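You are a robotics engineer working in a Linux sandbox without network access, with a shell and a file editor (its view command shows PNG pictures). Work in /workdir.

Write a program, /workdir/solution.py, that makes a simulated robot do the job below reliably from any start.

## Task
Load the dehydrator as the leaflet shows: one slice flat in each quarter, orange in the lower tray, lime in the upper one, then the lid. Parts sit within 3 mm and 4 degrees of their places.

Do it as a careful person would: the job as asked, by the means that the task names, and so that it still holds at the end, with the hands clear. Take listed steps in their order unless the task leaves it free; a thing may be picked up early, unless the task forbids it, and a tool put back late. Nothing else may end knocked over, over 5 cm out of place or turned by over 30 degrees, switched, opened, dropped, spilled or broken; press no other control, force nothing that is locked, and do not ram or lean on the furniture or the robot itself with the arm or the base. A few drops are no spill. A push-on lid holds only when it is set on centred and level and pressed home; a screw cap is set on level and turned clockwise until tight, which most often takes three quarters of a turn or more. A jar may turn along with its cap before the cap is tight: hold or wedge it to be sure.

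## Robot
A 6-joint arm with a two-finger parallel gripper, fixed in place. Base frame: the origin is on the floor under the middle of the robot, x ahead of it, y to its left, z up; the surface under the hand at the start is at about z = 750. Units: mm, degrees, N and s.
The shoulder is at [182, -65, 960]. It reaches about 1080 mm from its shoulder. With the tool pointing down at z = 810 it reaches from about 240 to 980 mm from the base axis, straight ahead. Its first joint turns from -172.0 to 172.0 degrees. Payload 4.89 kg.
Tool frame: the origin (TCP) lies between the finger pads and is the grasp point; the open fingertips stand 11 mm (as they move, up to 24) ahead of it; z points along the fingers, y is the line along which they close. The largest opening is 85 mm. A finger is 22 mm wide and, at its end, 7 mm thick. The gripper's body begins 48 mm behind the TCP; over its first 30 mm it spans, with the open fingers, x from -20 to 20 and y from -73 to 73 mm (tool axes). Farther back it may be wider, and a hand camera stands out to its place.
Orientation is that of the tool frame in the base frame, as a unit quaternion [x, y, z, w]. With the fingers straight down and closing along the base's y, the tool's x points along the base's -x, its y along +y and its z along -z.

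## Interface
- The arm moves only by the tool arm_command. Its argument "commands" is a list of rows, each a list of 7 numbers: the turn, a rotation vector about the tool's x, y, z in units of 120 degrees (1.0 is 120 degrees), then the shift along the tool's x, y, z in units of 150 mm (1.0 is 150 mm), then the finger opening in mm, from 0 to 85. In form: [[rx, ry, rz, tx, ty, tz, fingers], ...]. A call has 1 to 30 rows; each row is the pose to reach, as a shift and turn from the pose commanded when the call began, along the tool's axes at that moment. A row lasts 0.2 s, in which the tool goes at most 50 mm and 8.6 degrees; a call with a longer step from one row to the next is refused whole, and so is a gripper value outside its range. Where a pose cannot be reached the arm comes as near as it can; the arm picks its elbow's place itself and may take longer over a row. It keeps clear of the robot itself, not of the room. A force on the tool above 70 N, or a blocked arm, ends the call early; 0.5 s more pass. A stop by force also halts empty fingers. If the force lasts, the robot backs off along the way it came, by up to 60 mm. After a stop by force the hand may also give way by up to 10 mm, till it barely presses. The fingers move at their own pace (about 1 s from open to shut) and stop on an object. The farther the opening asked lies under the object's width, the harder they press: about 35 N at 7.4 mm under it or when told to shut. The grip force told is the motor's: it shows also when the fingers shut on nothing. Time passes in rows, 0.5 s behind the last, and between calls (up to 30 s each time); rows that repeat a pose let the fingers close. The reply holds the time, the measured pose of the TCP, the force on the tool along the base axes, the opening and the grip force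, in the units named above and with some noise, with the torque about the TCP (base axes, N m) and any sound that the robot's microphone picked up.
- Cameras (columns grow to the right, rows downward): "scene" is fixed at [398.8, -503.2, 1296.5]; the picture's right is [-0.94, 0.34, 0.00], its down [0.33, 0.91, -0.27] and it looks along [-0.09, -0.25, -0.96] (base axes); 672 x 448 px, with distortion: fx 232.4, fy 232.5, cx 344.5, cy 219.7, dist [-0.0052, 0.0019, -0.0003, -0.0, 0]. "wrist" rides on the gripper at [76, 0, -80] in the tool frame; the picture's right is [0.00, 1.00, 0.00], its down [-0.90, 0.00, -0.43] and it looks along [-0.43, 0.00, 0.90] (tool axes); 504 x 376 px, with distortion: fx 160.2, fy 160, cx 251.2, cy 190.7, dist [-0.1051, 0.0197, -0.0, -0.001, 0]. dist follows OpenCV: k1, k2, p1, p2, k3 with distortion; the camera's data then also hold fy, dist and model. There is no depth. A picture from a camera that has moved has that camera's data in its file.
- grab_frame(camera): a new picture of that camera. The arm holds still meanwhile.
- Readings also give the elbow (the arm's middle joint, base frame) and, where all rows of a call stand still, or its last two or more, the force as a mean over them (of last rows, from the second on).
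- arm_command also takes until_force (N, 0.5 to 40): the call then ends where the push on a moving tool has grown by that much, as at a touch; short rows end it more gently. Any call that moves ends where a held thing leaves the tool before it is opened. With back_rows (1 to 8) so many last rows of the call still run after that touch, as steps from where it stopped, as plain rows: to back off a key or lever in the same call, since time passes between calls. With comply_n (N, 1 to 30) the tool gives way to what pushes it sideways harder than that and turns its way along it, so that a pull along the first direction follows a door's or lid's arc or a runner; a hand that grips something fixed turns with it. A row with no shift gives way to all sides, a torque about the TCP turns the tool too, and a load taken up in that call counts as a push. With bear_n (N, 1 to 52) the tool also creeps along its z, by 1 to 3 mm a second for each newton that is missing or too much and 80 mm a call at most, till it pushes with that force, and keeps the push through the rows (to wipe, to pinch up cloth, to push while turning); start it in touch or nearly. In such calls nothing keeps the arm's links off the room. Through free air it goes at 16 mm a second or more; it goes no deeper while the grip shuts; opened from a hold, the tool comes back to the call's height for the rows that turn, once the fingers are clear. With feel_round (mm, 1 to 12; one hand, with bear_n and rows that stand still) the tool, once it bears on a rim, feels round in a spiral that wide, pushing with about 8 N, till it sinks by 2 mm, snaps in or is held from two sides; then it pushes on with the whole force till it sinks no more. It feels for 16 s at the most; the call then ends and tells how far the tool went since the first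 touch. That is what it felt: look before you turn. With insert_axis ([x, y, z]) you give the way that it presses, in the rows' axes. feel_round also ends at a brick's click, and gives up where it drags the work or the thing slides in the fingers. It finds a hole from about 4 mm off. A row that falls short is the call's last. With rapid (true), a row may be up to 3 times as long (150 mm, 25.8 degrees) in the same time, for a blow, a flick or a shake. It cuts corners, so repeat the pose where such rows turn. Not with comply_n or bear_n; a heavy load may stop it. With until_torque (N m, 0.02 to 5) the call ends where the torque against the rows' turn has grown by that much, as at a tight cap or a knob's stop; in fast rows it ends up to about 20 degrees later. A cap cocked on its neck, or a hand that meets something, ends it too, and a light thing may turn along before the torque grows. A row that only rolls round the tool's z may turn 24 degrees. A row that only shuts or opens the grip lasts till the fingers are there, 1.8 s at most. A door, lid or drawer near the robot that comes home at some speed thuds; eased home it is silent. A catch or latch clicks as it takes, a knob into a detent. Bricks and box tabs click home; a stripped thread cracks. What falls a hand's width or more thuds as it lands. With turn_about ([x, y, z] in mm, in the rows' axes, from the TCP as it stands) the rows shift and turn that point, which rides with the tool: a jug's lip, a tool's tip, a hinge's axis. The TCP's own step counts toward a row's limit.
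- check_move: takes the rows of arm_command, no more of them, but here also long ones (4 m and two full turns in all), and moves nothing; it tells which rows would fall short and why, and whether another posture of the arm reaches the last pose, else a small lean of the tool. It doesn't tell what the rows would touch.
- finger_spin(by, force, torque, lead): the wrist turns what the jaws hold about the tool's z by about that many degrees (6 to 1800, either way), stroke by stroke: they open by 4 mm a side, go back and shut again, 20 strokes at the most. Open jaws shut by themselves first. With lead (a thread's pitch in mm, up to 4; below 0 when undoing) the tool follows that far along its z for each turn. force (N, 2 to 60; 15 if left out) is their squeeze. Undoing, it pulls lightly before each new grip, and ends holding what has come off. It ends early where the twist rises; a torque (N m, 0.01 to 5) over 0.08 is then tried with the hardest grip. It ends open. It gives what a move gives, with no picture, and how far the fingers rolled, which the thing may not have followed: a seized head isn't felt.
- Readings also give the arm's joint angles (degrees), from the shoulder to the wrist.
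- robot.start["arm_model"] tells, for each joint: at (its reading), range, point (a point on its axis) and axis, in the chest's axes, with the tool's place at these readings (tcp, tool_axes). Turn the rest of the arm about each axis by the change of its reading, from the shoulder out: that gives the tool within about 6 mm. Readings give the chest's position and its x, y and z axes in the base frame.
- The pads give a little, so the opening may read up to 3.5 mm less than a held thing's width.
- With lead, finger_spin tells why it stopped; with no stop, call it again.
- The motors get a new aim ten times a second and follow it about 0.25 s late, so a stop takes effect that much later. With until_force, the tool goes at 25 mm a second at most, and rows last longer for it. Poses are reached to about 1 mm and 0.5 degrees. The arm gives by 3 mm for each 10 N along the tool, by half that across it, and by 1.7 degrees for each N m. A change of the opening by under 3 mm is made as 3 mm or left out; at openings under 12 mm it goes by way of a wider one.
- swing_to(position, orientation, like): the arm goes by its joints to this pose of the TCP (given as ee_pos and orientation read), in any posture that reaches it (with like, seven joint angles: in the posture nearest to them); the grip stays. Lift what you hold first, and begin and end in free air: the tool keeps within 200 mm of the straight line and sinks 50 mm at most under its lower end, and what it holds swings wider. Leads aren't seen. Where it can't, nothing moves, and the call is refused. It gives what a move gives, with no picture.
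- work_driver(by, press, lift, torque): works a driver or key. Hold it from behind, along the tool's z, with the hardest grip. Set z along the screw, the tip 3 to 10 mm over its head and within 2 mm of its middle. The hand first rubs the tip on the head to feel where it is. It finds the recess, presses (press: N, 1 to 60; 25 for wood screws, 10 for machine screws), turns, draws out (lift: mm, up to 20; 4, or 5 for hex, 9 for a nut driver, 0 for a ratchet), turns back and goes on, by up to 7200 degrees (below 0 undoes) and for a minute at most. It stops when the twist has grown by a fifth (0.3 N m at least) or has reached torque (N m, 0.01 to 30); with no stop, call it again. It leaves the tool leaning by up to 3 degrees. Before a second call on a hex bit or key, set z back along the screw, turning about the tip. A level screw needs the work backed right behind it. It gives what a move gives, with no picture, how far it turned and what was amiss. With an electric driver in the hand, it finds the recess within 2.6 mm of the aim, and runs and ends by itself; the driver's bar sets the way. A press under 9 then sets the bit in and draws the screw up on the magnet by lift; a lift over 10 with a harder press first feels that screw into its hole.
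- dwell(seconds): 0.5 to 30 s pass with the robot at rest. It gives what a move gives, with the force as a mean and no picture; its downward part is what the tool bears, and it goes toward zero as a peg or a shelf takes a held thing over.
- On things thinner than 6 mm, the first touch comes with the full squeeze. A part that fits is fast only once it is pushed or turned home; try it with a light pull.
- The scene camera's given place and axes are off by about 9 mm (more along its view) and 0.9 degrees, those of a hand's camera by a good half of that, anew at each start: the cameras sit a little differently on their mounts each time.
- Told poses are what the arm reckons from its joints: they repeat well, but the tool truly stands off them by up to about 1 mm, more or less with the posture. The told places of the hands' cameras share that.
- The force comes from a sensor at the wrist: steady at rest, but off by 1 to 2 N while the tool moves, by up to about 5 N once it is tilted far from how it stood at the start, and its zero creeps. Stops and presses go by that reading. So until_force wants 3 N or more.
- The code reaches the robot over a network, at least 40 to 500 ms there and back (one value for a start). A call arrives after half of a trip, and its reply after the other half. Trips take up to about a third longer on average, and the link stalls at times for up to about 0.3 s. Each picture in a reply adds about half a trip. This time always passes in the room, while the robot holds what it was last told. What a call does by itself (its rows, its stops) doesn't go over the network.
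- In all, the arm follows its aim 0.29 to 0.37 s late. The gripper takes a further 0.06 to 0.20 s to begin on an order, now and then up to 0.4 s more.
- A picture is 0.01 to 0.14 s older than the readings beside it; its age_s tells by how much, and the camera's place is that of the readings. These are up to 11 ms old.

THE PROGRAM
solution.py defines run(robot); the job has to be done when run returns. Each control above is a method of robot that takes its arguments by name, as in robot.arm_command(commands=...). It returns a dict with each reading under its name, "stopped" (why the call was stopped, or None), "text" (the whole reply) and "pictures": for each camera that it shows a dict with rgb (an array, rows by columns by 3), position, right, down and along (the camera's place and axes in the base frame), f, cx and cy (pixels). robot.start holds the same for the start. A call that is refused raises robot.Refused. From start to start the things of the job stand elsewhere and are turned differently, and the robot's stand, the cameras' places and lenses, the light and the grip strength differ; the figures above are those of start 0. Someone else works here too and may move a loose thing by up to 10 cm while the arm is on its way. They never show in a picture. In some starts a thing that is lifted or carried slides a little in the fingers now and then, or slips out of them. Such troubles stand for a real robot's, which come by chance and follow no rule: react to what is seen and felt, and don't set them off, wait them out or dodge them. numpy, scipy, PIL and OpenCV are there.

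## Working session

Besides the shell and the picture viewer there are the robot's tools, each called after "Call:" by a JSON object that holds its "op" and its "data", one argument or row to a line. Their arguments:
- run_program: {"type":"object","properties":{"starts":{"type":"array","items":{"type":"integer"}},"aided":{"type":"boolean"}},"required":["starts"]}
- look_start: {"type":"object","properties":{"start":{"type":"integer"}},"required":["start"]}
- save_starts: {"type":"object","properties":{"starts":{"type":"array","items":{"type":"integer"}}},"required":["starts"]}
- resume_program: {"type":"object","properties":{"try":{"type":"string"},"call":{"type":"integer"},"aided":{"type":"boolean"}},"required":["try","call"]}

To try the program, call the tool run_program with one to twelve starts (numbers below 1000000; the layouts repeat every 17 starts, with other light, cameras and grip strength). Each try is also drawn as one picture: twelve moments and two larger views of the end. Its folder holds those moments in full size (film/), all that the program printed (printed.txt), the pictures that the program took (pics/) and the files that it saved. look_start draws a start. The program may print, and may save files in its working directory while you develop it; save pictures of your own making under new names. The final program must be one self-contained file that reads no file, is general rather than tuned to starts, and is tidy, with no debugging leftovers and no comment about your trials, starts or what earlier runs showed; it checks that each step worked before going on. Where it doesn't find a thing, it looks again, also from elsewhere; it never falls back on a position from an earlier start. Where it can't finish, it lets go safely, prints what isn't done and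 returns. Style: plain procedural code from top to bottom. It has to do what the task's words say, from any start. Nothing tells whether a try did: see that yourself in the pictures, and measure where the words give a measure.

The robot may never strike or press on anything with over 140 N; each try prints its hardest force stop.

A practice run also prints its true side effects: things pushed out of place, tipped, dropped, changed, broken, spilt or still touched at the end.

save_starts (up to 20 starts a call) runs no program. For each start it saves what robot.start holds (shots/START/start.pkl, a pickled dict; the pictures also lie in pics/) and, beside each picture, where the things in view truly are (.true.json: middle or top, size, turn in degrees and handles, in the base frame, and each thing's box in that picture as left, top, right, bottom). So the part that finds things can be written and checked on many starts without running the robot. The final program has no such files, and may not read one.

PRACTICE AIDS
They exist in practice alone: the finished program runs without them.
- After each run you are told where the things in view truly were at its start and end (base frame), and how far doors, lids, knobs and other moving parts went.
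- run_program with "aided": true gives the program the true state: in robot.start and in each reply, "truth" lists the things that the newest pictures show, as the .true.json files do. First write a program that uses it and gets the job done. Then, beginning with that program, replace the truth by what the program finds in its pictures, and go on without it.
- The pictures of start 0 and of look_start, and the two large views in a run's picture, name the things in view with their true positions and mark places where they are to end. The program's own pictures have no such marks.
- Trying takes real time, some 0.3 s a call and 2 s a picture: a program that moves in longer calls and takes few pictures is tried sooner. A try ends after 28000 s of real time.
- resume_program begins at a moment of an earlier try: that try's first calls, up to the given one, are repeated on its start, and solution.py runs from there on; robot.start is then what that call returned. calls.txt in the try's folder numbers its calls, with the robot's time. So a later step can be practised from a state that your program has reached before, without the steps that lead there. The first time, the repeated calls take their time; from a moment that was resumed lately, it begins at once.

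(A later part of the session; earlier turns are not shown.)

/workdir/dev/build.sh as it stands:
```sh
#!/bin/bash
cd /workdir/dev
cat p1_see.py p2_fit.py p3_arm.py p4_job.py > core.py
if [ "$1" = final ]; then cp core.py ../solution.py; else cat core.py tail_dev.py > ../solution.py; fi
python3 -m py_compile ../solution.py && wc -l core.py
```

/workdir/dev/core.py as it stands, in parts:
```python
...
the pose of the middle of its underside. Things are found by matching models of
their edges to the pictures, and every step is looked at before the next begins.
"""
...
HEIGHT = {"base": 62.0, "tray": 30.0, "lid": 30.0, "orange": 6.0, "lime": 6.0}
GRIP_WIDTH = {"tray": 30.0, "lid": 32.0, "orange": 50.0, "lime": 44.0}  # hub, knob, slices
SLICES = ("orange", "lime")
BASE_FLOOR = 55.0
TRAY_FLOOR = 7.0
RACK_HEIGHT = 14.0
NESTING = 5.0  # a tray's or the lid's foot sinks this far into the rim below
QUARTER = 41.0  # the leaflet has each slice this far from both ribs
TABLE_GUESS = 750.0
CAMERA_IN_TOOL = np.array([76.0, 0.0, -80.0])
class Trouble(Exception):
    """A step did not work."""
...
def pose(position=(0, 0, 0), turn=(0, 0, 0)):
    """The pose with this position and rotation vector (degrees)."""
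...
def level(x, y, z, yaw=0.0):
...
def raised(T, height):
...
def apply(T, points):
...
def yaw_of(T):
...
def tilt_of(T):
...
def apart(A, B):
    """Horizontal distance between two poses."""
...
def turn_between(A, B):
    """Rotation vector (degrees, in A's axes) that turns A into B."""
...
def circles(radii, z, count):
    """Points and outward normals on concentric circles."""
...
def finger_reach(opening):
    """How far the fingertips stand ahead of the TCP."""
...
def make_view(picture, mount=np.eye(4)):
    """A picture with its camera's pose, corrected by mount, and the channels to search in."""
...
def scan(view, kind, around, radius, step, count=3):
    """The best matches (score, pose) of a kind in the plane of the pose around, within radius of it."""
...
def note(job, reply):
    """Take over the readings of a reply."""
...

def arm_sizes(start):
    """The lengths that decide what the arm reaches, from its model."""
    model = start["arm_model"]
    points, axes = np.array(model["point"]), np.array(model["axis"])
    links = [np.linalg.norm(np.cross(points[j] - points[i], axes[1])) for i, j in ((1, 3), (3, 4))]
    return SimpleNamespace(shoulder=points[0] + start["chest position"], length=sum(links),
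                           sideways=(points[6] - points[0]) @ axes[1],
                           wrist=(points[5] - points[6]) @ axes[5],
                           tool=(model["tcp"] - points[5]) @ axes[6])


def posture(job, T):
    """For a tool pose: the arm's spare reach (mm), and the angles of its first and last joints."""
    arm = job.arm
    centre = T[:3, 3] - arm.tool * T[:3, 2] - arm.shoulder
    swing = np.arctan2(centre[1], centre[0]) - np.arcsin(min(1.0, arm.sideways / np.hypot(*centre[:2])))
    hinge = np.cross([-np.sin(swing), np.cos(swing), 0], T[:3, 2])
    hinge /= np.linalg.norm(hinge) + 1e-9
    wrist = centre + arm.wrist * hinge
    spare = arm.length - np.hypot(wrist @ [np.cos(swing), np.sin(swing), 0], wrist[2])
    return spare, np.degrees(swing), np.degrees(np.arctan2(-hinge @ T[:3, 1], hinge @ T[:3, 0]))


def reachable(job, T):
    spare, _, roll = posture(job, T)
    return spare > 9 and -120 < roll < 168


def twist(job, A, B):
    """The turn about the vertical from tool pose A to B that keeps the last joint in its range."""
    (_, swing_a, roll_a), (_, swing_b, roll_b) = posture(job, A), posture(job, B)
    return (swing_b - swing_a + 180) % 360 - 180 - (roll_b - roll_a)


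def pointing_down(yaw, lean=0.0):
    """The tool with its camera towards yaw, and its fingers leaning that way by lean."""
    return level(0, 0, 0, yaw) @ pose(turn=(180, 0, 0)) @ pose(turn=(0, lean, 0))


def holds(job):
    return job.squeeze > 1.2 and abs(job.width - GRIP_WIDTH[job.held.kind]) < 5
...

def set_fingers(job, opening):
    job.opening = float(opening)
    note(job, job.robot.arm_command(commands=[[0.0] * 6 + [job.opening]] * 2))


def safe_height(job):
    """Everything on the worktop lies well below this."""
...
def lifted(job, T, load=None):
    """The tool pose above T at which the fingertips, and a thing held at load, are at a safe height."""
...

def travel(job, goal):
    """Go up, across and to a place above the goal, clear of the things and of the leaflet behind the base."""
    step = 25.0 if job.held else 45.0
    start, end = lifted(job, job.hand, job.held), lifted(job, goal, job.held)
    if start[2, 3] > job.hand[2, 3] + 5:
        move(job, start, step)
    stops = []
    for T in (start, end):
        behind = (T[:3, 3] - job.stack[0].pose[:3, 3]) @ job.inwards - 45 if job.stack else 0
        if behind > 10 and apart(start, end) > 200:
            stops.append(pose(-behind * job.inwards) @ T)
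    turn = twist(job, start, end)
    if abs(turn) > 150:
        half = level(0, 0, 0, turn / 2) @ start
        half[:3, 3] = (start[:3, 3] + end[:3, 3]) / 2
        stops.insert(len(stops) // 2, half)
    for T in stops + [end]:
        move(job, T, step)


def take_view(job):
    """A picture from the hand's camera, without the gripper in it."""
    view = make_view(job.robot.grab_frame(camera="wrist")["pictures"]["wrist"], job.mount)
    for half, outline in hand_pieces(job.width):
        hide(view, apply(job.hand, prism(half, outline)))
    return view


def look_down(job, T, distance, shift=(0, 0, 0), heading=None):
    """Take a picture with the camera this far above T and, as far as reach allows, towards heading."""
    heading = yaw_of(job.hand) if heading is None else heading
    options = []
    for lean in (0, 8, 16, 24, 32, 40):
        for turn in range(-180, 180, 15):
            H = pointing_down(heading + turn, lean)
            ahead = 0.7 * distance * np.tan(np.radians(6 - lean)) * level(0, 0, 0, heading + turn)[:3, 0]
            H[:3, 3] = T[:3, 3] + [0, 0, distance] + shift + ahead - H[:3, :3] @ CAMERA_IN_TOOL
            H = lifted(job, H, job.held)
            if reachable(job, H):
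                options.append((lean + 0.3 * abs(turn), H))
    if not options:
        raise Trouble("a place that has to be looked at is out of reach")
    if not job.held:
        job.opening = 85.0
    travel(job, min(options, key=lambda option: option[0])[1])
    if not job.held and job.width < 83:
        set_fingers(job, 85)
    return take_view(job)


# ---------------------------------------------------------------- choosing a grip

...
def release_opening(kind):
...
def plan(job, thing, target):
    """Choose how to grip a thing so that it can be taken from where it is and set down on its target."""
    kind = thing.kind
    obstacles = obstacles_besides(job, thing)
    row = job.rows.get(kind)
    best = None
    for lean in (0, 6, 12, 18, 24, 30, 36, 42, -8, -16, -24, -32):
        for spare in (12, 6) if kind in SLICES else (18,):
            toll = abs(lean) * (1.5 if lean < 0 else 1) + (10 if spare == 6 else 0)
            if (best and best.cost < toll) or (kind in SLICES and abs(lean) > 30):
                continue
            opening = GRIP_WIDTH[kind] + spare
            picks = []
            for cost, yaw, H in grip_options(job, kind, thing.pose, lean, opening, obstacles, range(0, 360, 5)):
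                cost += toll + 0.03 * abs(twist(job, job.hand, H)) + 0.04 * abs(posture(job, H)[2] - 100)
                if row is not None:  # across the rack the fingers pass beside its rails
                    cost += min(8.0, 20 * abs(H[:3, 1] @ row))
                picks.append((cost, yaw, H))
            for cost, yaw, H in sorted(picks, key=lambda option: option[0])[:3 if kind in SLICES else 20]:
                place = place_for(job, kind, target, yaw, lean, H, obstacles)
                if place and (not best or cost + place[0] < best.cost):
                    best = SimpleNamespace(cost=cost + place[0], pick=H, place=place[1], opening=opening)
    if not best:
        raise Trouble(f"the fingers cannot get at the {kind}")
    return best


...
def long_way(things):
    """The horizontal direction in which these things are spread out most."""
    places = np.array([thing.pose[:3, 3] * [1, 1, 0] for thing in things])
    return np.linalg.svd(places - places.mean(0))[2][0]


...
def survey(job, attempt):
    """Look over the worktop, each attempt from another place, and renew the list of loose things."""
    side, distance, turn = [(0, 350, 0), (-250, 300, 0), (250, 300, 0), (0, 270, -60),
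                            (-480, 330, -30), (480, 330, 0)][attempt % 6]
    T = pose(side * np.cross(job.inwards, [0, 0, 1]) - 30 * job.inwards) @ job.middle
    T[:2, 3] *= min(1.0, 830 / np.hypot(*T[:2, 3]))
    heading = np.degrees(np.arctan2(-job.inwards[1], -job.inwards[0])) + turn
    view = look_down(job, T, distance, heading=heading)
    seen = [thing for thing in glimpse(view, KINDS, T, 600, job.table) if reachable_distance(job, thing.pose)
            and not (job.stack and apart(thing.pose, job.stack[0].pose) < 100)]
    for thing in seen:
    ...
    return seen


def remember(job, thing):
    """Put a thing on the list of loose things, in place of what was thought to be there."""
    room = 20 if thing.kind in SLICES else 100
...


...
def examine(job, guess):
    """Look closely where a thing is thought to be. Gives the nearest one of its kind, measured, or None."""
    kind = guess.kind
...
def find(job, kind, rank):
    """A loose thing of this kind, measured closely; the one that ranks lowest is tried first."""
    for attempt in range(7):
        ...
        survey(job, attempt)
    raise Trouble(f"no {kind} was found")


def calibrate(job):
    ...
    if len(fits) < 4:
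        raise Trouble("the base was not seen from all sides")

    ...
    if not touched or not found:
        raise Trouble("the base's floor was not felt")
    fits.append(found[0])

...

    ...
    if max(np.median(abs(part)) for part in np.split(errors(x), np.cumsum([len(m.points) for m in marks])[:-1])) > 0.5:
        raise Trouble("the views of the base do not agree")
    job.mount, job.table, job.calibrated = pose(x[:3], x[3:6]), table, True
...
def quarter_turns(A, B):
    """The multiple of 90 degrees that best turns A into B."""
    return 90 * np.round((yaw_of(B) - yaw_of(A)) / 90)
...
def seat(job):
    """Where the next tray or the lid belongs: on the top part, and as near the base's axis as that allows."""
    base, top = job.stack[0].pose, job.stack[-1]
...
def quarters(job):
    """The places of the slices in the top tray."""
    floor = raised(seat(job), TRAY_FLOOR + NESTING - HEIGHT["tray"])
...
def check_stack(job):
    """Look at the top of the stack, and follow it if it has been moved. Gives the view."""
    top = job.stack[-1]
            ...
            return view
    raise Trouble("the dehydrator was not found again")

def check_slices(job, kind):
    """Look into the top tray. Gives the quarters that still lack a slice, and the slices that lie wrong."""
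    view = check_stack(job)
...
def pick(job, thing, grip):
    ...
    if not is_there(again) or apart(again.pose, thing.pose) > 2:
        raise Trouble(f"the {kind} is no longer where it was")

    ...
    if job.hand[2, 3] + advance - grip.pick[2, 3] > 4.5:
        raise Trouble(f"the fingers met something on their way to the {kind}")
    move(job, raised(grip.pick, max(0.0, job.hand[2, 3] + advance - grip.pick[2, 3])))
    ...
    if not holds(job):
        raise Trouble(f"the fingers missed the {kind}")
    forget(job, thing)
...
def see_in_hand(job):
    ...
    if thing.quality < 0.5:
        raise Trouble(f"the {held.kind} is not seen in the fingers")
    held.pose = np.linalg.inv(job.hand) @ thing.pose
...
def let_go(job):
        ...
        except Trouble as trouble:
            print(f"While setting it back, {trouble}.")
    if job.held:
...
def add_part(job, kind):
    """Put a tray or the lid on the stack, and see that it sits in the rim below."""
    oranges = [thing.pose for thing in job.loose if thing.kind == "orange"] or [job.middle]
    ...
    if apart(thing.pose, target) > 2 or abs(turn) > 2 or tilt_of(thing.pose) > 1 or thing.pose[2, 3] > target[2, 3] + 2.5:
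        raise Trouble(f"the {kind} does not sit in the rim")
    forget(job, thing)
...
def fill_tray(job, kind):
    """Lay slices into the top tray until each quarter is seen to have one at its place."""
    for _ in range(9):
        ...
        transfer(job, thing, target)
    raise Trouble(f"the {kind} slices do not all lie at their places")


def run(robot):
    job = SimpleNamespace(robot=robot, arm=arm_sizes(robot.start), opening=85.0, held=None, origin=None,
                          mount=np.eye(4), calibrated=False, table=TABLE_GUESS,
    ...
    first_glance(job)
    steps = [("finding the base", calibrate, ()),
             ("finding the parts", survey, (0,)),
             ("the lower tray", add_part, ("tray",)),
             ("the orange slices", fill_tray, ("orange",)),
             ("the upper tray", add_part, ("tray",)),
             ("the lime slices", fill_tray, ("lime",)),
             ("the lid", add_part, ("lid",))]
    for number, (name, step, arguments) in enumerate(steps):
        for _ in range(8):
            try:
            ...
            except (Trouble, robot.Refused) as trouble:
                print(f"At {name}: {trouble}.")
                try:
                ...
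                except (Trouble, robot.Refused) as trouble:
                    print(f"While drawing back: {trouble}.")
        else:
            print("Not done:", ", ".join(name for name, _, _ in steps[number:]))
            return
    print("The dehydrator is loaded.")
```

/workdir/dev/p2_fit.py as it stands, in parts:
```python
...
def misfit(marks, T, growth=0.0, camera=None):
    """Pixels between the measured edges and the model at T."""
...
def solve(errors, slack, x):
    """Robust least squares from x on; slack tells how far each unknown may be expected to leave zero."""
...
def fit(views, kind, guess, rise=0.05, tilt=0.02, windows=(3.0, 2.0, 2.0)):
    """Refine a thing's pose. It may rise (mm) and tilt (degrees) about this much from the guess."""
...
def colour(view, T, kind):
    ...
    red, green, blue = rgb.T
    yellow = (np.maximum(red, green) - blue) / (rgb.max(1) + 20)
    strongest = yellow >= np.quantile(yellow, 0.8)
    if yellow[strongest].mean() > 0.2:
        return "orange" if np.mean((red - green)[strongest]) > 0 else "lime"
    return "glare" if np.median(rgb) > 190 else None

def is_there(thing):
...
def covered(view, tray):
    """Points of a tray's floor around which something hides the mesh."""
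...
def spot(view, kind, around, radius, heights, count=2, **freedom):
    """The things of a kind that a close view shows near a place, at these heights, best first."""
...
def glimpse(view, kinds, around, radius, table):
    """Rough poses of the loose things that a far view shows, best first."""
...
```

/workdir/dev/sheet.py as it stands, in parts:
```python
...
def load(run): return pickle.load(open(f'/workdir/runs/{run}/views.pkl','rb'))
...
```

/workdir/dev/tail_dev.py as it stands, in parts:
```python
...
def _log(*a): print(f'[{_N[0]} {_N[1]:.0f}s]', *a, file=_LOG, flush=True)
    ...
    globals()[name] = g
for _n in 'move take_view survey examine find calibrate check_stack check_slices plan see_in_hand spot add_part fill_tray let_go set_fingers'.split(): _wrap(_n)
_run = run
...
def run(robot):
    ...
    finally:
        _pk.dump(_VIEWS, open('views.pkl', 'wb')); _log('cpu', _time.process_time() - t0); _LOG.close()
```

```bash
cd /workdir/dev
python3 - <<'EOF'
s=open('p3_arm.py').read()
old=s[s.index('def arm_sizes('):s.index('def set_fingers(')]
new='''def arm_sizes(start):
    """The lengths that decide what the arm reaches, from its model."""
    model = start["arm_model"]
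    points, axes = np.array(model["point"]), np.array(model["axis"])
    upper, fore = (np.linalg.norm(np.cross(points[j] - points[i], axes[1])) for i, j in ((1, 3), (3, 4)))
    return SimpleNamespace(shoulder=points[0] + start["chest position"], upper=upper, fore=fore,
                           sideways=(points[6] - points[0]) @ axes[1],
                           wrist=(points[5] - points[6]) @ axes[5],
                           tool=(model["tcp"] - points[5]) @ axes[6])


def posture(job, T):
    """For a tool pose: the arm's spare reach (mm), and the angles of its first, second and last joints."""
    arm = job.arm
    centre = T[:3, 3] - arm.tool * T[:3, 2] - arm.shoulder
    swing = np.arctan2(centre[1], centre[0]) - np.arcsin(min(1.0, arm.sideways / np.hypot(*centre[:2])))
    hinge = np.cross([-np.sin(swing), np.cos(swing), 0], T[:3, 2])
    hinge /= np.linalg.norm(hinge) + 1e-9
    wrist = centre + arm.wrist * hinge
    out = wrist @ [np.cos(swing), np.sin(swing), 0]
    span = np.hypot(out, wrist[2])
    bend = np.arccos(np.clip((arm.upper ** 2 + span ** 2 - arm.fore ** 2) / (2 * arm.upper * span), -1, 1))
    return SimpleNamespace(spare=arm.upper + arm.fore - span, swing=np.degrees(swing),
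                           pitch=np.degrees(np.arctan2(out, wrist[2]) - bend),
                           roll=np.degrees(np.arctan2(-hinge @ T[:3, 1], hinge @ T[:3, 0])))


def leeway(job, T):
    """About how far (mm) a tool pose is from the end of the reach, of the wrist's roll, and from the robot's mast."""
    arm = posture(job, T)
    mast = -105.5 - 0.42 * max(0.0, arm.pitch - 21)
    return min(arm.spare - 9, 165 - abs(arm.roll), 7 * (arm.swing - mast))


def reachable(job, T):
    return leeway(job, T) > 0


def twist(job, A, B):
    """The turn about the vertical from tool pose A to B that keeps the last joint in its range."""
    a, b = posture(job, A), posture(job, B)
    return (b.swing - a.swing + 180) % 360 - 180 - (b.roll - a.roll)


def pointing_down(yaw, lean=0.0):
    """The tool with its camera towards yaw, and its fingers leaning that way by lean."""
    return level(0, 0, 0, yaw) @ pose(turn=(180, 0, 0)) @ pose(turn=(0, lean, 0))


def shifted(T, position):
    return pose(position - T[:3, 3]) @ T


def path(job, A, B, step):
    """Tool poses on the straight line from A to B, at most step mm and 8 degrees apart."""
    turn = twist(job, A, B)
    rest = turn_between(A, level(0, 0, 0, -turn) @ B)
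    shift = B[:3, 3] - A[:3, 3]
    count = int(max(np.linalg.norm(shift) / step, (abs(turn) + np.linalg.norm(rest)) / 8)) + 1
    return [shifted(level(0, 0, 0, turn * share) @ A @ pose(turn=rest * share), A[:3, 3] + shift * share)
            for share in np.arange(1, count + 1) / count]


def holds(job):
    return job.squeeze > 1.2 and abs(job.width - GRIP_WIDTH[job.held.kind]) < 5


def move(job, goal, step=45.0, feel=None):
    """Move the tool straight to a pose. With feel (N) it stops at a touch, and tells whether it did."""
    for _ in range(6):
        poses = path(job, job.hand, goal, step)
        rows = [[*turn_between(job.hand, T) / 120, *(T[:3, 3] - job.hand[:3, 3]) @ job.hand[:3, :3] / 150, job.opening]
                for T in poses[:21]]
        reply = job.robot.arm_command(commands=np.array(rows).tolist(), **({"until_force": feel} if feel else {}))
        note(job, reply)
        if job.held and not holds(job):
            raise Trouble(f"the {job.held.kind} slipped out of the fingers")
        if reply["stopped"] and feel:
            return True
        if reply["stopped"]:
            raise Trouble(f"the arm was stopped: {reply['stopped']}")
        if len(rows) == len(poses) and np.linalg.norm(goal[:3, 3] - job.hand[:3, 3]) < 4:
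            return False
    raise Trouble("the arm did not reach its aim")


'''
s=s.replace(old,new)
old=s[s.index('def travel('):s.index('def take_view(')]
new='''def travel(job, goal):
    """Go up, across and to a place above the goal, clear of the things and of the leaflet behind the base."""
    step = 25.0 if job.held else 45.0
    start, end = lifted(job, job.hand, job.held), lifted(job, goal, job.held)
    if start[2, 3] > job.hand[2, 3] + 5:
        move(job, start, step)
    stops = [start, end]
    for T in (start, end):
        behind = (T[:3, 3] - job.stack[0].pose[:3, 3]) @ job.inwards - 45 if job.stack else 0
        if behind > 10 and apart(start, end) > 200:
            stops.insert(-1, pose(-behind * job.inwards) @ T)
    front = np.r_[(job.middle[:3, 3] - 130 * job.inwards)[:2], max(start[2, 3], end[2, 3])]
    routes = [stops, [start, shifted(start, front), end], [start, shifted(end, front), end],
              [start, shifted(start, front), shifted(end, front), end]]

    def ease(route):
        least = min(leeway(job, T) for A, B in zip(route, route[1:]) for T in path(job, A, B, 45))
        return min(least, leeway(job, start) - 1, -3)

    for T in max(routes, key=ease)[1:]:
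        move(job, T, step)


'''
s=s.replace(old,new)
old=s[s.index('def look_down('):s.index('# ---------------------------------------------------------------- choosing')]
new='''def look_down(job, T, distance, shift=(0, 0, 0), heading=None):
    """Take a picture with the camera this far above T and, as far as reach allows, towards heading."""
    heading = yaw_of(job.hand) if heading is None else heading
    options = []
    for lean in (0, 8, 16, 24, 32, 40, 48):
        for turn in range(-180, 180, 15):
            H = pointing_down(heading + turn, lean)
            ahead = 0.7 * distance * np.tan(np.radians(6 - lean)) * level(0, 0, 0, heading + turn)[:3, 0]
            H[:3, 3] = T[:3, 3] + [0, 0, distance] + shift + ahead - H[:3, :3] @ CAMERA_IN_TOOL
            H = lifted(job, H)
            strays_out = apart(H, job.middle) > max(350.0, apart(T, job.middle)) and distance < 250
            if reachable(job, H) and not strays_out:
                options.append((lean + 0.3 * abs(turn), H))
    if not options:
        raise Trouble("a place that has to be looked at is out of reach")
    job.opening = 85.0
    travel(job, min(options, key=lambda option: option[0])[1])
    if job.width < 83:
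        set_fingers(job, 85)
    return take_view(job)


'''
s=s.replace(old,new)
s=s.replace("abs(posture(job, H)[2] - 100)","abs(posture(job, H).roll - 100)")
open('p3_arm.py','w').write(s)

s=open('p2_fit.py').read()
s=s.replace('''    yellow = (np.maximum(red, green) - blue) / (rgb.max(1) + 20)
    strongest = yellow >= np.quantile(yellow, 0.8)
    if yellow[strongest].mean() > 0.2:
        return "orange" if np.mean((red - green)[strongest]) > 0 else "lime"
''','''    yellow = np.maximum(red, green) - blue
    purity = yellow / (rgb.max(1) + 20)
    strongest = purity >= np.quantile(purity, 0.8)
    if purity[strongest].mean() > 0.2:
        return "orange" if (red - green)[strongest].mean() > 0.17 * yellow[strongest].mean() else "lime"
''')
open('p2_fit.py','w').write(s)
EOF
cat > p4_job.py <<'EOF'


# ---------------------------------------------------------------- looking round

def long_way(things):
    """The horizontal direction in which these things are spread out most."""
    places = np.array([thing.pose[:3, 3] * [1, 1, 0] for thing in things])
    return np.linalg.svd(places - places.mean(0))[2][0]


def in_range(job, T):
    return 300 < np.linalg.norm(T[:2, 3] - job.arm.shoulder[:2]) < 1120


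def first_glance(job):
    """Find the work area in the first pictures. Its things stand in a row; inwards points across that row."""
    trays = []
    for picture in job.robot.start["pictures"].values():
        seen = glimpse(make_view(picture), ("tray",), job.hand, 1000, job.table)
        trays += [tray for tray in seen[:2]
                  if in_range(job, tray.pose) and all(apart(tray.pose, other.pose) > 120 for other in trays)]
    trays = sorted(trays, key=lambda tray: -tray.quality)[:2]
    middle = np.mean([tray.pose[:2, 3] for tray in trays], 0) if trays else job.hand[:2, 3]
    outwards = np.r_[middle, 0] / np.linalg.norm(middle)
    across = np.cross(long_way(trays), [0, 0, 1]) if len(trays) > 1 else outwards
    job.middle = level(*(middle if trays else 750 * outwards[:2]), job.table)
    job.inwards = across * np.sign(across @ outwards) if abs(across @ outwards) > 0.5 else outwards


def facing_robot(job):
    return np.degrees(np.arctan2(-job.inwards[1], -job.inwards[0]))


def on_stack(job, thing):
    return bool(job.stack) and apart(thing.pose, job.stack[0].pose) < (85 if thing.kind in SLICES else 160)


def survey(job, attempt):
    """Look over the worktop, each attempt from another place, and renew the list of loose things."""
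    side, distance, turn = [(0, 350, 0), (250, 300, 0), (-250, 300, 0), (0, 270, -60),
                            (480, 330, 0), (-480, 330, -30)][attempt % 6]
    T = pose(side * np.cross(job.inwards, [0, 0, 1]) - 30 * job.inwards) @ job.middle
    T[:2, 3] *= min(1.0, 830 / np.hypot(*T[:2, 3]))
    view = look_down(job, T, distance, heading=facing_robot(job) + turn)
    seen = [thing for thing in glimpse(view, ("tray", "lid", "base") + SLICES, T, 600, job.table)
            if in_range(job, thing.pose) and not on_stack(job, thing)]
    for thing in seen:
        remember(job, thing)
    for kind in SLICES:
        row = [thing for thing in seen if thing.kind == kind]
        if len(row) >= 3:
            job.rows[kind] = long_way(row[:4])
    return seen


def remember(job, thing):
    """Put a thing on the list of loose things, in place of what was thought to be there."""
    room = 20 if thing.kind in SLICES else 100
    job.loose = [other for other in job.loose
                 if (other.kind in SLICES) != (thing.kind in SLICES) or apart(other.pose, thing.pose) > room]
    job.loose.append(thing)


def forget(job, thing):
    job.loose = [other for other in job.loose if other is not thing]


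def top_of(kind, T):
    return raised(level(*T[:3, 3]), HEIGHT[kind])


def floors(job, thing):
    """The heights at which a slice can lie flat at its place."""
    if on_stack(job, thing) and len(job.stack) > 1:
        return [job.stack[-1].pose[2, 3] + TRAY_FLOOR]
    return [job.table + RACK_HEIGHT, job.table, job.table + TRAY_FLOOR]


def second_look(job, thing):
    """Measure a slice's height and tilt with one more picture from the side."""
    first = thing.marks[0].view
    aside = 110 * level(0, 0, 0, yaw_of(job.hand))[:3, 0]
    views = [first, look_down(job, top_of(thing.kind, thing.pose), 160, aside)]
    thing = fit(views, thing.kind, thing.pose, rise=10, tilt=15, windows=(5.0, 3.0, 2.0, 2.0))
    floor = min(floors(job, thing), key=lambda z: abs(z - thing.pose[2, 3]))
    if abs(floor - thing.pose[2, 3]) < 3 and tilt_of(thing.pose) < 5:
        thing.pose = level(*fit([first], thing.kind, level(*thing.pose[:2, 3], floor)).pose[:2, 3], floor)
    return thing


def examine(job, guess):
    """Look closely where a thing is thought to be. Gives the nearest one of its kind, measured, or None."""
    kind, inside = guess.kind, on_stack(job, guess)
    forget(job, guess)
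    for _ in range(3):
        view = look_down(job, top_of(kind, guess.pose), 170 if kind in SLICES else 190)
        if kind in SLICES:
            found = spot(view, kind, guess.pose, 20 if inside else 125, floors(job, guess)[:2], 5, rise=3, tilt=8)
            found = [thing for thing in found if on_stack(job, thing) == inside]
        else:
            heights = guess.pose[2, 3] + np.array([0] if job.stack else [-12, -6, 0, 6, 12])
            found = spot(view, kind, guess.pose, 125, heights, rise=10, tilt=5)
        if not found:
            return None
        for other in found:
            remember(job, other)
        thing = min(found, key=lambda other: apart(other.pose, guess.pose))
        forget(job, thing)
        if apart(thing.pose, guess.pose) < 30:
            break
        guess = thing
    if kind in SLICES:
        thing = second_look(job, thing)
    elif tilt_of(thing.pose) < 1:
        thing.pose = level(*thing.pose[:3, 3], yaw_of(thing.pose))
    if not is_there(thing):
        return None
    remember(job, thing)
    return thing


def find(job, kind, rank):
    """A loose thing of this kind, measured closely; the one that ranks lowest is tried first."""
    for attempt in range(7):
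        for _ in range(5):
            guesses = [thing for thing in job.loose if thing.kind == kind]
            thing = guesses and examine(job, min(guesses, key=rank))
            if thing:
                return thing
        survey(job, attempt)
    raise Trouble(f"no {kind} was found")


def feel_table(job, base):
    """The worktop's height, from a light touch on the base's floor."""
    probes = [level(*base.pose[:2, 3], safe_height(job) + 24) @ pointing_down(yaw_of(job.hand), lean)
              for lean in (0, 10, 20)]
    job.opening = 0.0
    travel(job, next((T for T in probes if reachable(job, T)), probes[0]))
    set_fingers(job, 0)
    if not move(job, raised(job.hand, -55), 3.0, feel=4):
        raise Trouble("the base's floor was not felt")
    return apply(job.hand, [[x, 0, finger_reach(0)] for x in (-11, 11)])[:, 2].min() - BASE_FLOOR


def calibrate(job):
    """Find the base, feel its height, and learn from several views of it how the camera sits on the hand."""
    base = find(job, "base", lambda thing: -thing.quality)
    table, fits = None, []
    for turn, distance, side in ((45, 150, 0), (0, 190, 90), (0, 190, -90), (-45, 270, 0), (-100, 130, 0),
                                 (-170, 190, 0)):
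        shift = apply(level(0, 0, 0, facing_robot(job)), (0, side, 0))
        view = look_down(job, top_of("base", base.pose), distance, shift, facing_robot(job) + turn)
        found = spot(view, "base", base.pose, 25, base.pose[2, 3] + np.array([-5, 0, 5]), 1, rise=10, tilt=2)
        fits += found[:1]
        if found and table is None and turn <= -100:
            table = feel_table(job, found[0])
    if len(fits) < 5 or table is None:
        raise Trouble("the base was not seen from all sides")

    marks = [thing.marks[0] for thing in fits]
    frames = [level(*base.pose[:2, 3], table, yaw_of(base.pose) + quarter_turns(base.pose, thing.pose))
              for thing in fits]

    def errors(x):
        return [misfit(m, pose((x[6], x[7], 0)) @ frame @ level(0, 0, 0, x[8]), 0, m.view.told @ pose(x[:3], x[3:6]))
                for m, frame in zip(marks, frames)]

    x = np.zeros(9)
    for _ in range(2):
        x = solve(lambda x: np.concatenate(errors(x)), [10, 10, 10, 1, 1, 1, 30, 30, 5], x)
    if max(np.median(abs(part)) for part in errors(x)) > 0.7:
        raise Trouble("the views of the base do not agree")
    job.mount, job.table = pose(x[:3], x[3:6]), table
    base.pose = level(*base.pose[:2, 3] + x[6:8], table, yaw_of(base.pose) + x[8])
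    job.stack, job.loose, job.middle = [base], [], base.pose


def quarter_turns(A, B):
    """The multiple of 90 degrees that best turns A into B."""
    return 90 * np.round((yaw_of(B) - yaw_of(A)) / 90)


def upright_like(T, model):
    """T made level, at the height of model and turned like it but for less than 45 degrees."""
    return level(*T[:2, 3], model[2, 3], yaw_of(T) - quarter_turns(model, T))


# ---------------------------------------------------------------- the stack

def seat(job):
    """Where the next tray or the lid belongs: on the top part, and as near the base's axis as that allows."""
    base, top = job.stack[0].pose, job.stack[-1]
    x, y = (base[:2, 3] + top.pose[:2, 3]) / 2
    yaw = (yaw_of(base) + yaw_of(top.pose) - quarter_turns(base, top.pose)) / 2
    return level(x, y, top.pose[2, 3] + HEIGHT[top.kind] - NESTING, yaw)


def is_seated(job, thing):
    target = seat(job)
    turn = yaw_of(np.linalg.inv(target) @ upright_like(thing.pose, target))
    return (apart(thing.pose, target) < 2.5 and abs(turn) < 2 and tilt_of(thing.pose) < 1
            and abs(thing.pose[2, 3] - target[2, 3]) < 2.5)


def quarters(job):
    """The places of the slices in the top tray."""
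    floor = raised(seat(job), TRAY_FLOOR + NESTING - HEIGHT["tray"])
    return [floor @ level(x, y, 0) for x in (-QUARTER, QUARTER) for y in (-QUARTER, QUARTER)]


def follow_stack(job, seen):
    """Take over where the top of the stack is seen to be. Gives the motion from where it was thought to be."""
    top = job.stack[-1].pose
    motion = upright_like(seen, top) @ np.linalg.inv(top)
    for thing in job.stack + job.placed:
        thing.pose = motion @ thing.pose
    return motion


def check_stack(job):
    """Look at the top of the stack, and follow it if it has been moved. Gives the view."""
    top = job.stack[-1]
    where = top.pose
    for turn, distance in ((0, 185), (0, 185), (40, 300), (0, 185), (-40, 330), (0, 185)):
        view = look_down(job, top_of(top.kind, where), distance, heading=yaw_of(job.hand) + turn)
        found = [thing for thing in [fit([view], top.kind, where)] if thing.quality > 0.7]
        found = found or spot(view, top.kind, where, distance * 0.7, [top.pose[2, 3]])
        if found and apart(found[0].pose, where) < 30 and distance < 200:
            follow_stack(job, found[0].pose)
            return view
        where = found[0].pose if found else where
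    raise Trouble("the dehydrator was not found again")


def check_slices(job, kind):
    """Look into the top tray. Gives the quarters that still lack a slice, and the slices that lie wrong."""
    view = check_stack(job)
    places, hidden = quarters(job), covered(view, job.stack[-1].pose)
    job.placed, strays = [], []
    while len(hidden) >= 3:
        distances = np.linalg.norm(hidden[:, None] - hidden, axis=2)
        middle = hidden[distances[(distances < 16).sum(1).argmax()] < 24].mean(0)
        guess = SimpleNamespace(kind=kind, pose=level(*middle[:2], places[0][2, 3]))
        found = spot(view, kind, guess.pose, 15, [guess.pose[2, 3]], 1, rise=0.5, tilt=0.5)
        if found and any(apart(found[0].pose, T) < 2.0 for T in places):
            job.placed.append(found[0])
        else:
            strays.append(found[0] if found else guess)
        hidden = hidden[np.linalg.norm(hidden - middle, axis=1) > 24]
    job.loose = [thing for thing in job.loose if not on_stack(job, thing)] + strays
    return [T for T in places if all(apart(T, thing.pose) > 5 for thing in job.placed)], strays


# ---------------------------------------------------------------- taking and setting down

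def pick(job, thing, grip):
    kind = thing.kind
    job.opening = grip.opening
    travel(job, grip.pick)
    if abs(job.width - grip.opening) > 1.5:
        set_fingers(job, grip.opening)
    move(job, raised(grip.pick, 28))
    again = fit([take_view(job)], kind, thing.pose, rise=0.3, tilt=0.5)
    if not is_there(again) or apart(again.pose, thing.pose) > 3:
        raise Trouble(f"the {kind} is no longer where it was")

    # The fingertips advance as they close, so feel first whether there is room for that.
    advance = finger_reach(GRIP_WIDTH[kind]) - finger_reach(job.width) + 0.4
    move(job, raised(grip.pick, -advance), 4.0, feel=4)
    short = job.hand[2, 3] + advance - grip.pick[2, 3]
    if short > 4.5:
        raise Trouble(f"the fingers met something on their way to the {kind}")
    move(job, raised(grip.pick, max(0.0, short)))
    set_fingers(job, GRIP_WIDTH[kind] - 3 if kind in SLICES else 0)
    job.held = SimpleNamespace(kind=kind, pose=np.linalg.inv(job.hand) @ thing.pose, origin=job.hand)
    forget(job, thing)
    if not holds(job):
        raise Trouble(f"the fingers missed the {kind}")
    move(job, raised(job.hand, 12), 4.0)


def see_in_hand(job):
    """Measure how the held thing sits in the fingers. Gives the view."""
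    held, view = job.held, take_view(job)
    guess = job.hand @ held.pose
    freedom = dict(rise=0.5, tilt=6) if held.kind in SLICES else dict(rise=5, tilt=5)
    thing = fit([view], held.kind, guess, **freedom)
    if thing.quality < 0.7:
        guesses = [T for dz in (0, -4) for _, T in scan(view, held.kind, raised(guess, dz), 15, 1.0, 1)]
        fits = [fit([view], held.kind, T @ level(0, 0, 0, quarter_turns(T, guess)), **freedom) for T in guesses]
        thing = max(fits + [thing], key=lambda other: other.quality)
    if thing.quality < 0.5:
        raise Trouble(f"the {held.kind} is not seen in the fingers")
    held.pose = np.linalg.inv(job.hand) @ thing.pose
    return view


def hand_for(job, target, planned):
    """The tool pose, near the planned one, that puts the held thing on its target."""
    if job.held.kind in SLICES:
        return pose(target[:3, 3] + [0, 0, 3] - apply(planned @ job.held.pose, (0, 0, 3))) @ planned
    turn = quarter_turns(target, planned @ job.held.pose)
    return target @ level(0, 0, 0, turn) @ np.linalg.inv(job.held.pose)


def put_slice(job, target, planned):
    """Set the held slice down; it and the tray are measured in the same picture."""
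    travel(job, hand_for(job, target, planned))
    tray = fit([see_in_hand(job)], "tray", job.stack[-1].pose, windows=(3.0, 3.0, 2.0))
    if not is_there(tray):
        raise Trouble("the dehydrator is no longer where it was")
    H = hand_for(job, follow_stack(job, tray.pose) @ target, planned)
    move(job, raised(H, 30), 10.0)
    if not move(job, raised(H, -4), 3.0, feel=4) or job.hand[2, 3] > H[2, 3] + 5:
        raise Trouble(f"the {job.held.kind} did not come to rest at its place")
    release(job)


def put_part(job, target, planned):
    """Lower the held tray or lid into the rim; where it lands on the rim, try a little to each side."""
    travel(job, hand_for(job, target, planned))
    for offset in np.vstack([np.zeros((1, 3)), circles([2.2], 0, 8)[0]]):
        see_in_hand(job)
        H = hand_for(job, target @ pose(offset), planned)
        move(job, raised(H, 10), 10.0)
        if not move(job, raised(H, -4), 1.5, feel=4):
            break
        if job.hand[2, 3] < H[2, 3] + 2.3:
            return release(job)
        move(job, raised(job.hand, 6), 3.0)
    raise Trouble(f"the {job.held.kind} did not come to rest in the rim")


def release(job):
    kind, job.held = job.held.kind, None
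    set_fingers(job, release_opening(kind))
    move(job, raised(job.hand, 28), 7.0)


def let_go(job):
    """After trouble: set back what is still held, and bring the open hand up."""
    held = job.held
    if held and holds(job):
        try:
            travel(job, held.origin)
            move(job, raised(held.origin, -10), 4.0, feel=4)
        except Trouble as trouble:
            print(f"While setting it back, {trouble}.")
    if held:
        where = (job.hand @ held.pose)[:2, 3]
        job.loose.append(SimpleNamespace(kind=held.kind, pose=level(*where, job.table), quality=1.0))
        job.held = None
        set_fingers(job, release_opening(held.kind))
    move(job, lifted(job, job.hand), 15.0)


# ---------------------------------------------------------------- the job

def add_part(job, kind):
    """Put a tray or the lid on the stack, and see that it sits in the rim below."""
    oranges = [thing.pose[:3, 3] for thing in job.loose if thing.kind == "orange"] or [job.middle[:3, 3]]
    near_oranges = pose(np.median(oranges, 0))
    if not any(thing.kind == kind and on_stack(job, thing) for thing in job.loose):
        check_stack(job)
    thing = find(job, kind, lambda other: (not on_stack(job, other), apart(other.pose, near_oranges)))
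    if not is_seated(job, thing):
        grip = plan(job, thing, seat(job))
        pick(job, thing, grip)
        put_part(job, seat(job), grip.place)
        thing = examine(job, SimpleNamespace(kind=kind, pose=seat(job)))
    if not thing or not is_seated(job, thing):
        raise Trouble(f"the {kind} does not sit in the rim")
    forget(job, thing)
    thing.pose = upright_like(thing.pose, seat(job))
    job.stack.append(thing)
    job.placed = []


def fill_tray(job, kind):
    """Lay slices into the top tray until each quarter is seen to have one at its place."""
    for _ in range(9):
        free, strays = check_slices(job, kind)
        if not free:
            return
        if strays:
            thing = examine(job, strays[0])
            if not thing:
                raise Trouble("something in the tray could not be made out")
            target = min(free, key=lambda T: apart(T, thing.pose))
        else:
            thing = find(job, kind, lambda other: -apart(other.pose, job.stack[0].pose))
            target = max(free, key=lambda T: np.hypot(*T[:2, 3]))
        grip = plan(job, thing, target)
        pick(job, thing, grip)
        put_slice(job, target, grip.place)
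    raise Trouble(f"the {kind} slices do not all lie at their places")


def run(robot):
    job = SimpleNamespace(robot=robot, arm=arm_sizes(robot.start), opening=85.0, held=None, mount=np.eye(4),
                          table=TABLE_GUESS, loose=[], stack=[], placed=[], rows={})
    note(job, robot.start)
    first_glance(job)
    steps = [("finding the base", calibrate, ()),
             ("finding the parts", survey, (0,)),
             ("the lower tray", add_part, ("tray",)),
             ("the orange slices", fill_tray, ("orange",)),
             ("the upper tray", add_part, ("tray",)),
             ("the lime slices", fill_tray, ("lime",)),
             ("the lid", add_part, ("lid",))]
    for number, (name, step, arguments) in enumerate(steps):
        for _ in range(8):
            try:
                step(job, *arguments)
                break
            except (Trouble, robot.Refused) as trouble:
                print(f"At {name}: {trouble}.")
                try:
                    let_go(job)
                except (Trouble, robot.Refused) as trouble:
                    print(f"While drawing back: {trouble}.")
        else:
            print("Not done:", ", ".join(name for name, _, _ in steps[number:]))
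            return
    print("The dehydrator is loaded.")
EOF
python3 - <<'EOF'
s=open('/workdir/dev/tail_dev.py').read()
s=s.replace("let_go set_fingers'","let_go set_fingers second_look follow_stack put_part put_slice pick'")
s=s.replace("_log('cpu'","_summary(); _log('cpu'")
s=s.replace("def run(robot):\n    t0","""def _summary():
    pass
def run(robot):
    t0""")
s=s.replace("        for _ in range(8):","        for _ in range(8):")
open('/workdir/dev/tail_dev.py','w').write(s)
EOF
sed -i 's/for _ in range(8):$/for _ in range(4):/' p4_job.py; ./build.sh
cat > t_plan.py <<'EOF'
from core import *
import core, pickle, json, time
d=pickle.load(open('../shots/0/start.pkl','rb'))
def things(s):
    out={}
    for ss in (s,s+17):
      for c in ('scene','wrist'):
        t=json.load(open(f'../shots/{ss}/pics/000_{c}.true.json'))
        t=t if isinstance(t,list) else t.get('things',t)
        for x in t:
            k=[w for w in ('base','tray','lid','orange','lime') if w in x['name']]
            if k and 'yaw' in x: out[(k[0],*[round(v/10) for v in x['centre'][:2]])]=SimpleNamespace(kind=k[0],pose=level(*x['centre'][:2],x['centre'][2]-HEIGHT[k[0]]/2,x['yaw']))
      if len(out)>=12: break
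    return list(out.values())
def fake_move(job,goal,step=45,feel=None):
    job.least=min([job.least]+[leeway(job,T) for T in path(job,job.hand,goal,step)]); job.hand=goal; job.n+=1
core.move=fake_move; core.take_view=lambda job:None; core.set_fingers=lambda job,o:None
f=lambda H:f'y{yaw_of(H):.0f} t{tilt_of(H):.0f}'
for s in range(17):
    T=things(s); base=[t for t in T if t.kind=='base'][0]
    job=SimpleNamespace(arm=arm_sizes(d),held=None,table=750,loose=[t for t in T if t is not base],stack=[base],placed=[],rows={},middle=base.pose,inwards=np.array([0,-1.,0]),hand=level(400,-600,1000)@pointing_down(90),width=85)
    out=[]
    for t in sorted([t for t in T if t.kind in('tray','lid')],key=lambda t:-t.pose[0,3]):
        job.least=99; job.n=0; t0=time.time()
        try:
            look_down(job,top_of(t.kind,t.pose),190); lk=f(job.hand)
            g=plan(job,t,seat(job)); travel(job,g.pick); job.hand=g.pick
            job.held=SimpleNamespace(kind=t.kind,pose=np.linalg.inv(g.pick)@t.pose); forget(job,t); travel(job,g.place); job.held=None
            t.pose=seat(job); job.stack.append(t); look_down(job,top_of(t.kind,t.pose),190)
            out.append(f'{t.kind} look {lk} pick {f(g.pick)} place {f(g.place)} lee {job.least:.0f} n{job.n}')
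        except Trouble as e: out.append(f'{t.kind} {e}')
    print(s,' | '.join(out))
EOF
python3 t_plan.py
```

```text
1081 core.py
0 tray look y-0 t0 pick y-8 t6 place y1 t6 lee 1 n6 | tray look y1 t0 pick y-4 t0 place y1 t0 lee 60 n6 | lid look y106 t0 pick y-25 t0 place y-54 t0 lee 5 n6
1 tray look y15 t0 pick y19 t6 place y4 t6 lee 1 n6 | tray look y4 t0 pick y-5 t0 place y-11 t0 lee 47 n6 | lid look y94 t0 pick y-24 t0 place y-51 t0 lee 7 n6
2 tray look y15 t0 pick y6 t6 place y2 t6 lee 0 n6 | tray look y2 t0 pick y-7 t0 place y2 t0 lee 60 n6 | lid look y92 t0 pick y114 t12 place y97 t12 lee 0 n6
3 tray look y-0 t0 pick y-2 t12 place y-14 t12 lee 2 n6 | tray look y-14 t0 pick y-8 t0 place y-4 t0 lee 50 n6 | lid look y101 t0 pick y-26 t0 place y6 t0 lee 36 n6
4 tray look y-0 t0 pick y-17 t6 place y-14 t6 lee 1 n6 | tray look y-14 t0 pick y-10 t0 place y-14 t0 lee 45 n6 | lid look y-134 t0 pick y-22 t0 place y-24 t0 lee 16 n6
5 tray look y15 t0 pick y17 t6 place y16 t6 lee 0 n6 | tray look y16 t0 pick y-5 t0 place y-4 t0 lee 54 n6 | lid look y-124 t0 pick y-24 t0 place y1 t0 lee 5 n7
6 tray look y-0 t0 pick y-17 t6 place y-17 t6 lee 0 n6 | tray look y-17 t0 pick y-7 t0 place y-17 t0 lee 40 n6 | lid look y-122 t0 pick y-25 t0 place y8 t0 lee -1 n6
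7 tray look y-0 t0 pick y1 t6 place y5 t6 lee 1 n6 | tray look y5 t0 pick y-16 t0 place y-20 t0 lee 45 n6 | lid look y100 t0 pick y-29 t8 place y5 t8 lee 3 n6
8 tray look y-0 t8 pick y-5 t18 place y-16 t18 lee 2 n6 | tray look y-16 t0 pick y-10 t0 place y-26 t0 lee 31 n6 | lid look y-131 t0 pick y-28 t0 place y-56 t0 lee 1 n6
9 tray look y-0 t0 pick y2 t12 place y-3 t12 lee 2 n6 | tray look y-3 t0 pick y-7 t0 place y-18 t0 lee 39 n6 | lid look y-138 t0 pick y-25 t0 place y17 t0 lee 4 n6
10 tray look y-30 t16 pick y-27 t30 place y-29 t30 lee 1 n6 | tray look y-29 t0 pick y-8 t0 place y-4 t0 lee 15 n6 | lid look y86 t0 pick y-23 t0 place y21 t0 lee 8 n6
11 tray look y30 t0 pick y17 t0 place y26 t0 lee 14 n6 | tray look y26 t0 pick y-10 t0 place y-14 t0 lee 48 n6 | lid look y-134 t0 pick y-24 t0 place y-39 t0 lee 15 n6
12 tray look y-15 t8 pick y-12 t18 place y-10 t18 lee 3 n6 | tray look y-10 t0 pick y-8 t0 place y0 t0 lee 52 n6 | lid look y-90 t8 pick y-34 t6 place y30 t6 lee 0 n8
13 tray look y75 t0 pick y20 t0 place y24 t0 lee 4 n6 | tray look y24 t0 pick y-8 t0 place y-1 t0 lee 60 n6 | lid look y-91 t0 pick y-33 t0 place y9 t0 lee 3 n7
14 tray look y15 t8 pick y-9 t12 place y-11 t12 lee 1 n6 | tray look y-11 t0 pick y-8 t0 place y-21 t0 lee 36 n6 | lid look y84 t0 pick y61 t6 place y19 t6 lee 0 n6
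15 tray look y30 t0 pick y20 t6 place y20 t6 lee 4 n8 | tray look y20 t0 pick y-18 t0 place y-10 t0 lee 18 n6 | lid look y110 t16 pick y112 t30 place y135 t30 lee 1 n6
16 tray look y-0 t16 pick y-17 t24 place y-10 t24 lee 3 n6 | tray look y-10 t0 pick y-7 t0 place y-10 t0 lee 26 n6 | lid look y-85 t0 pick y-24 t0 place y-45 t0 lee 2 n7
```

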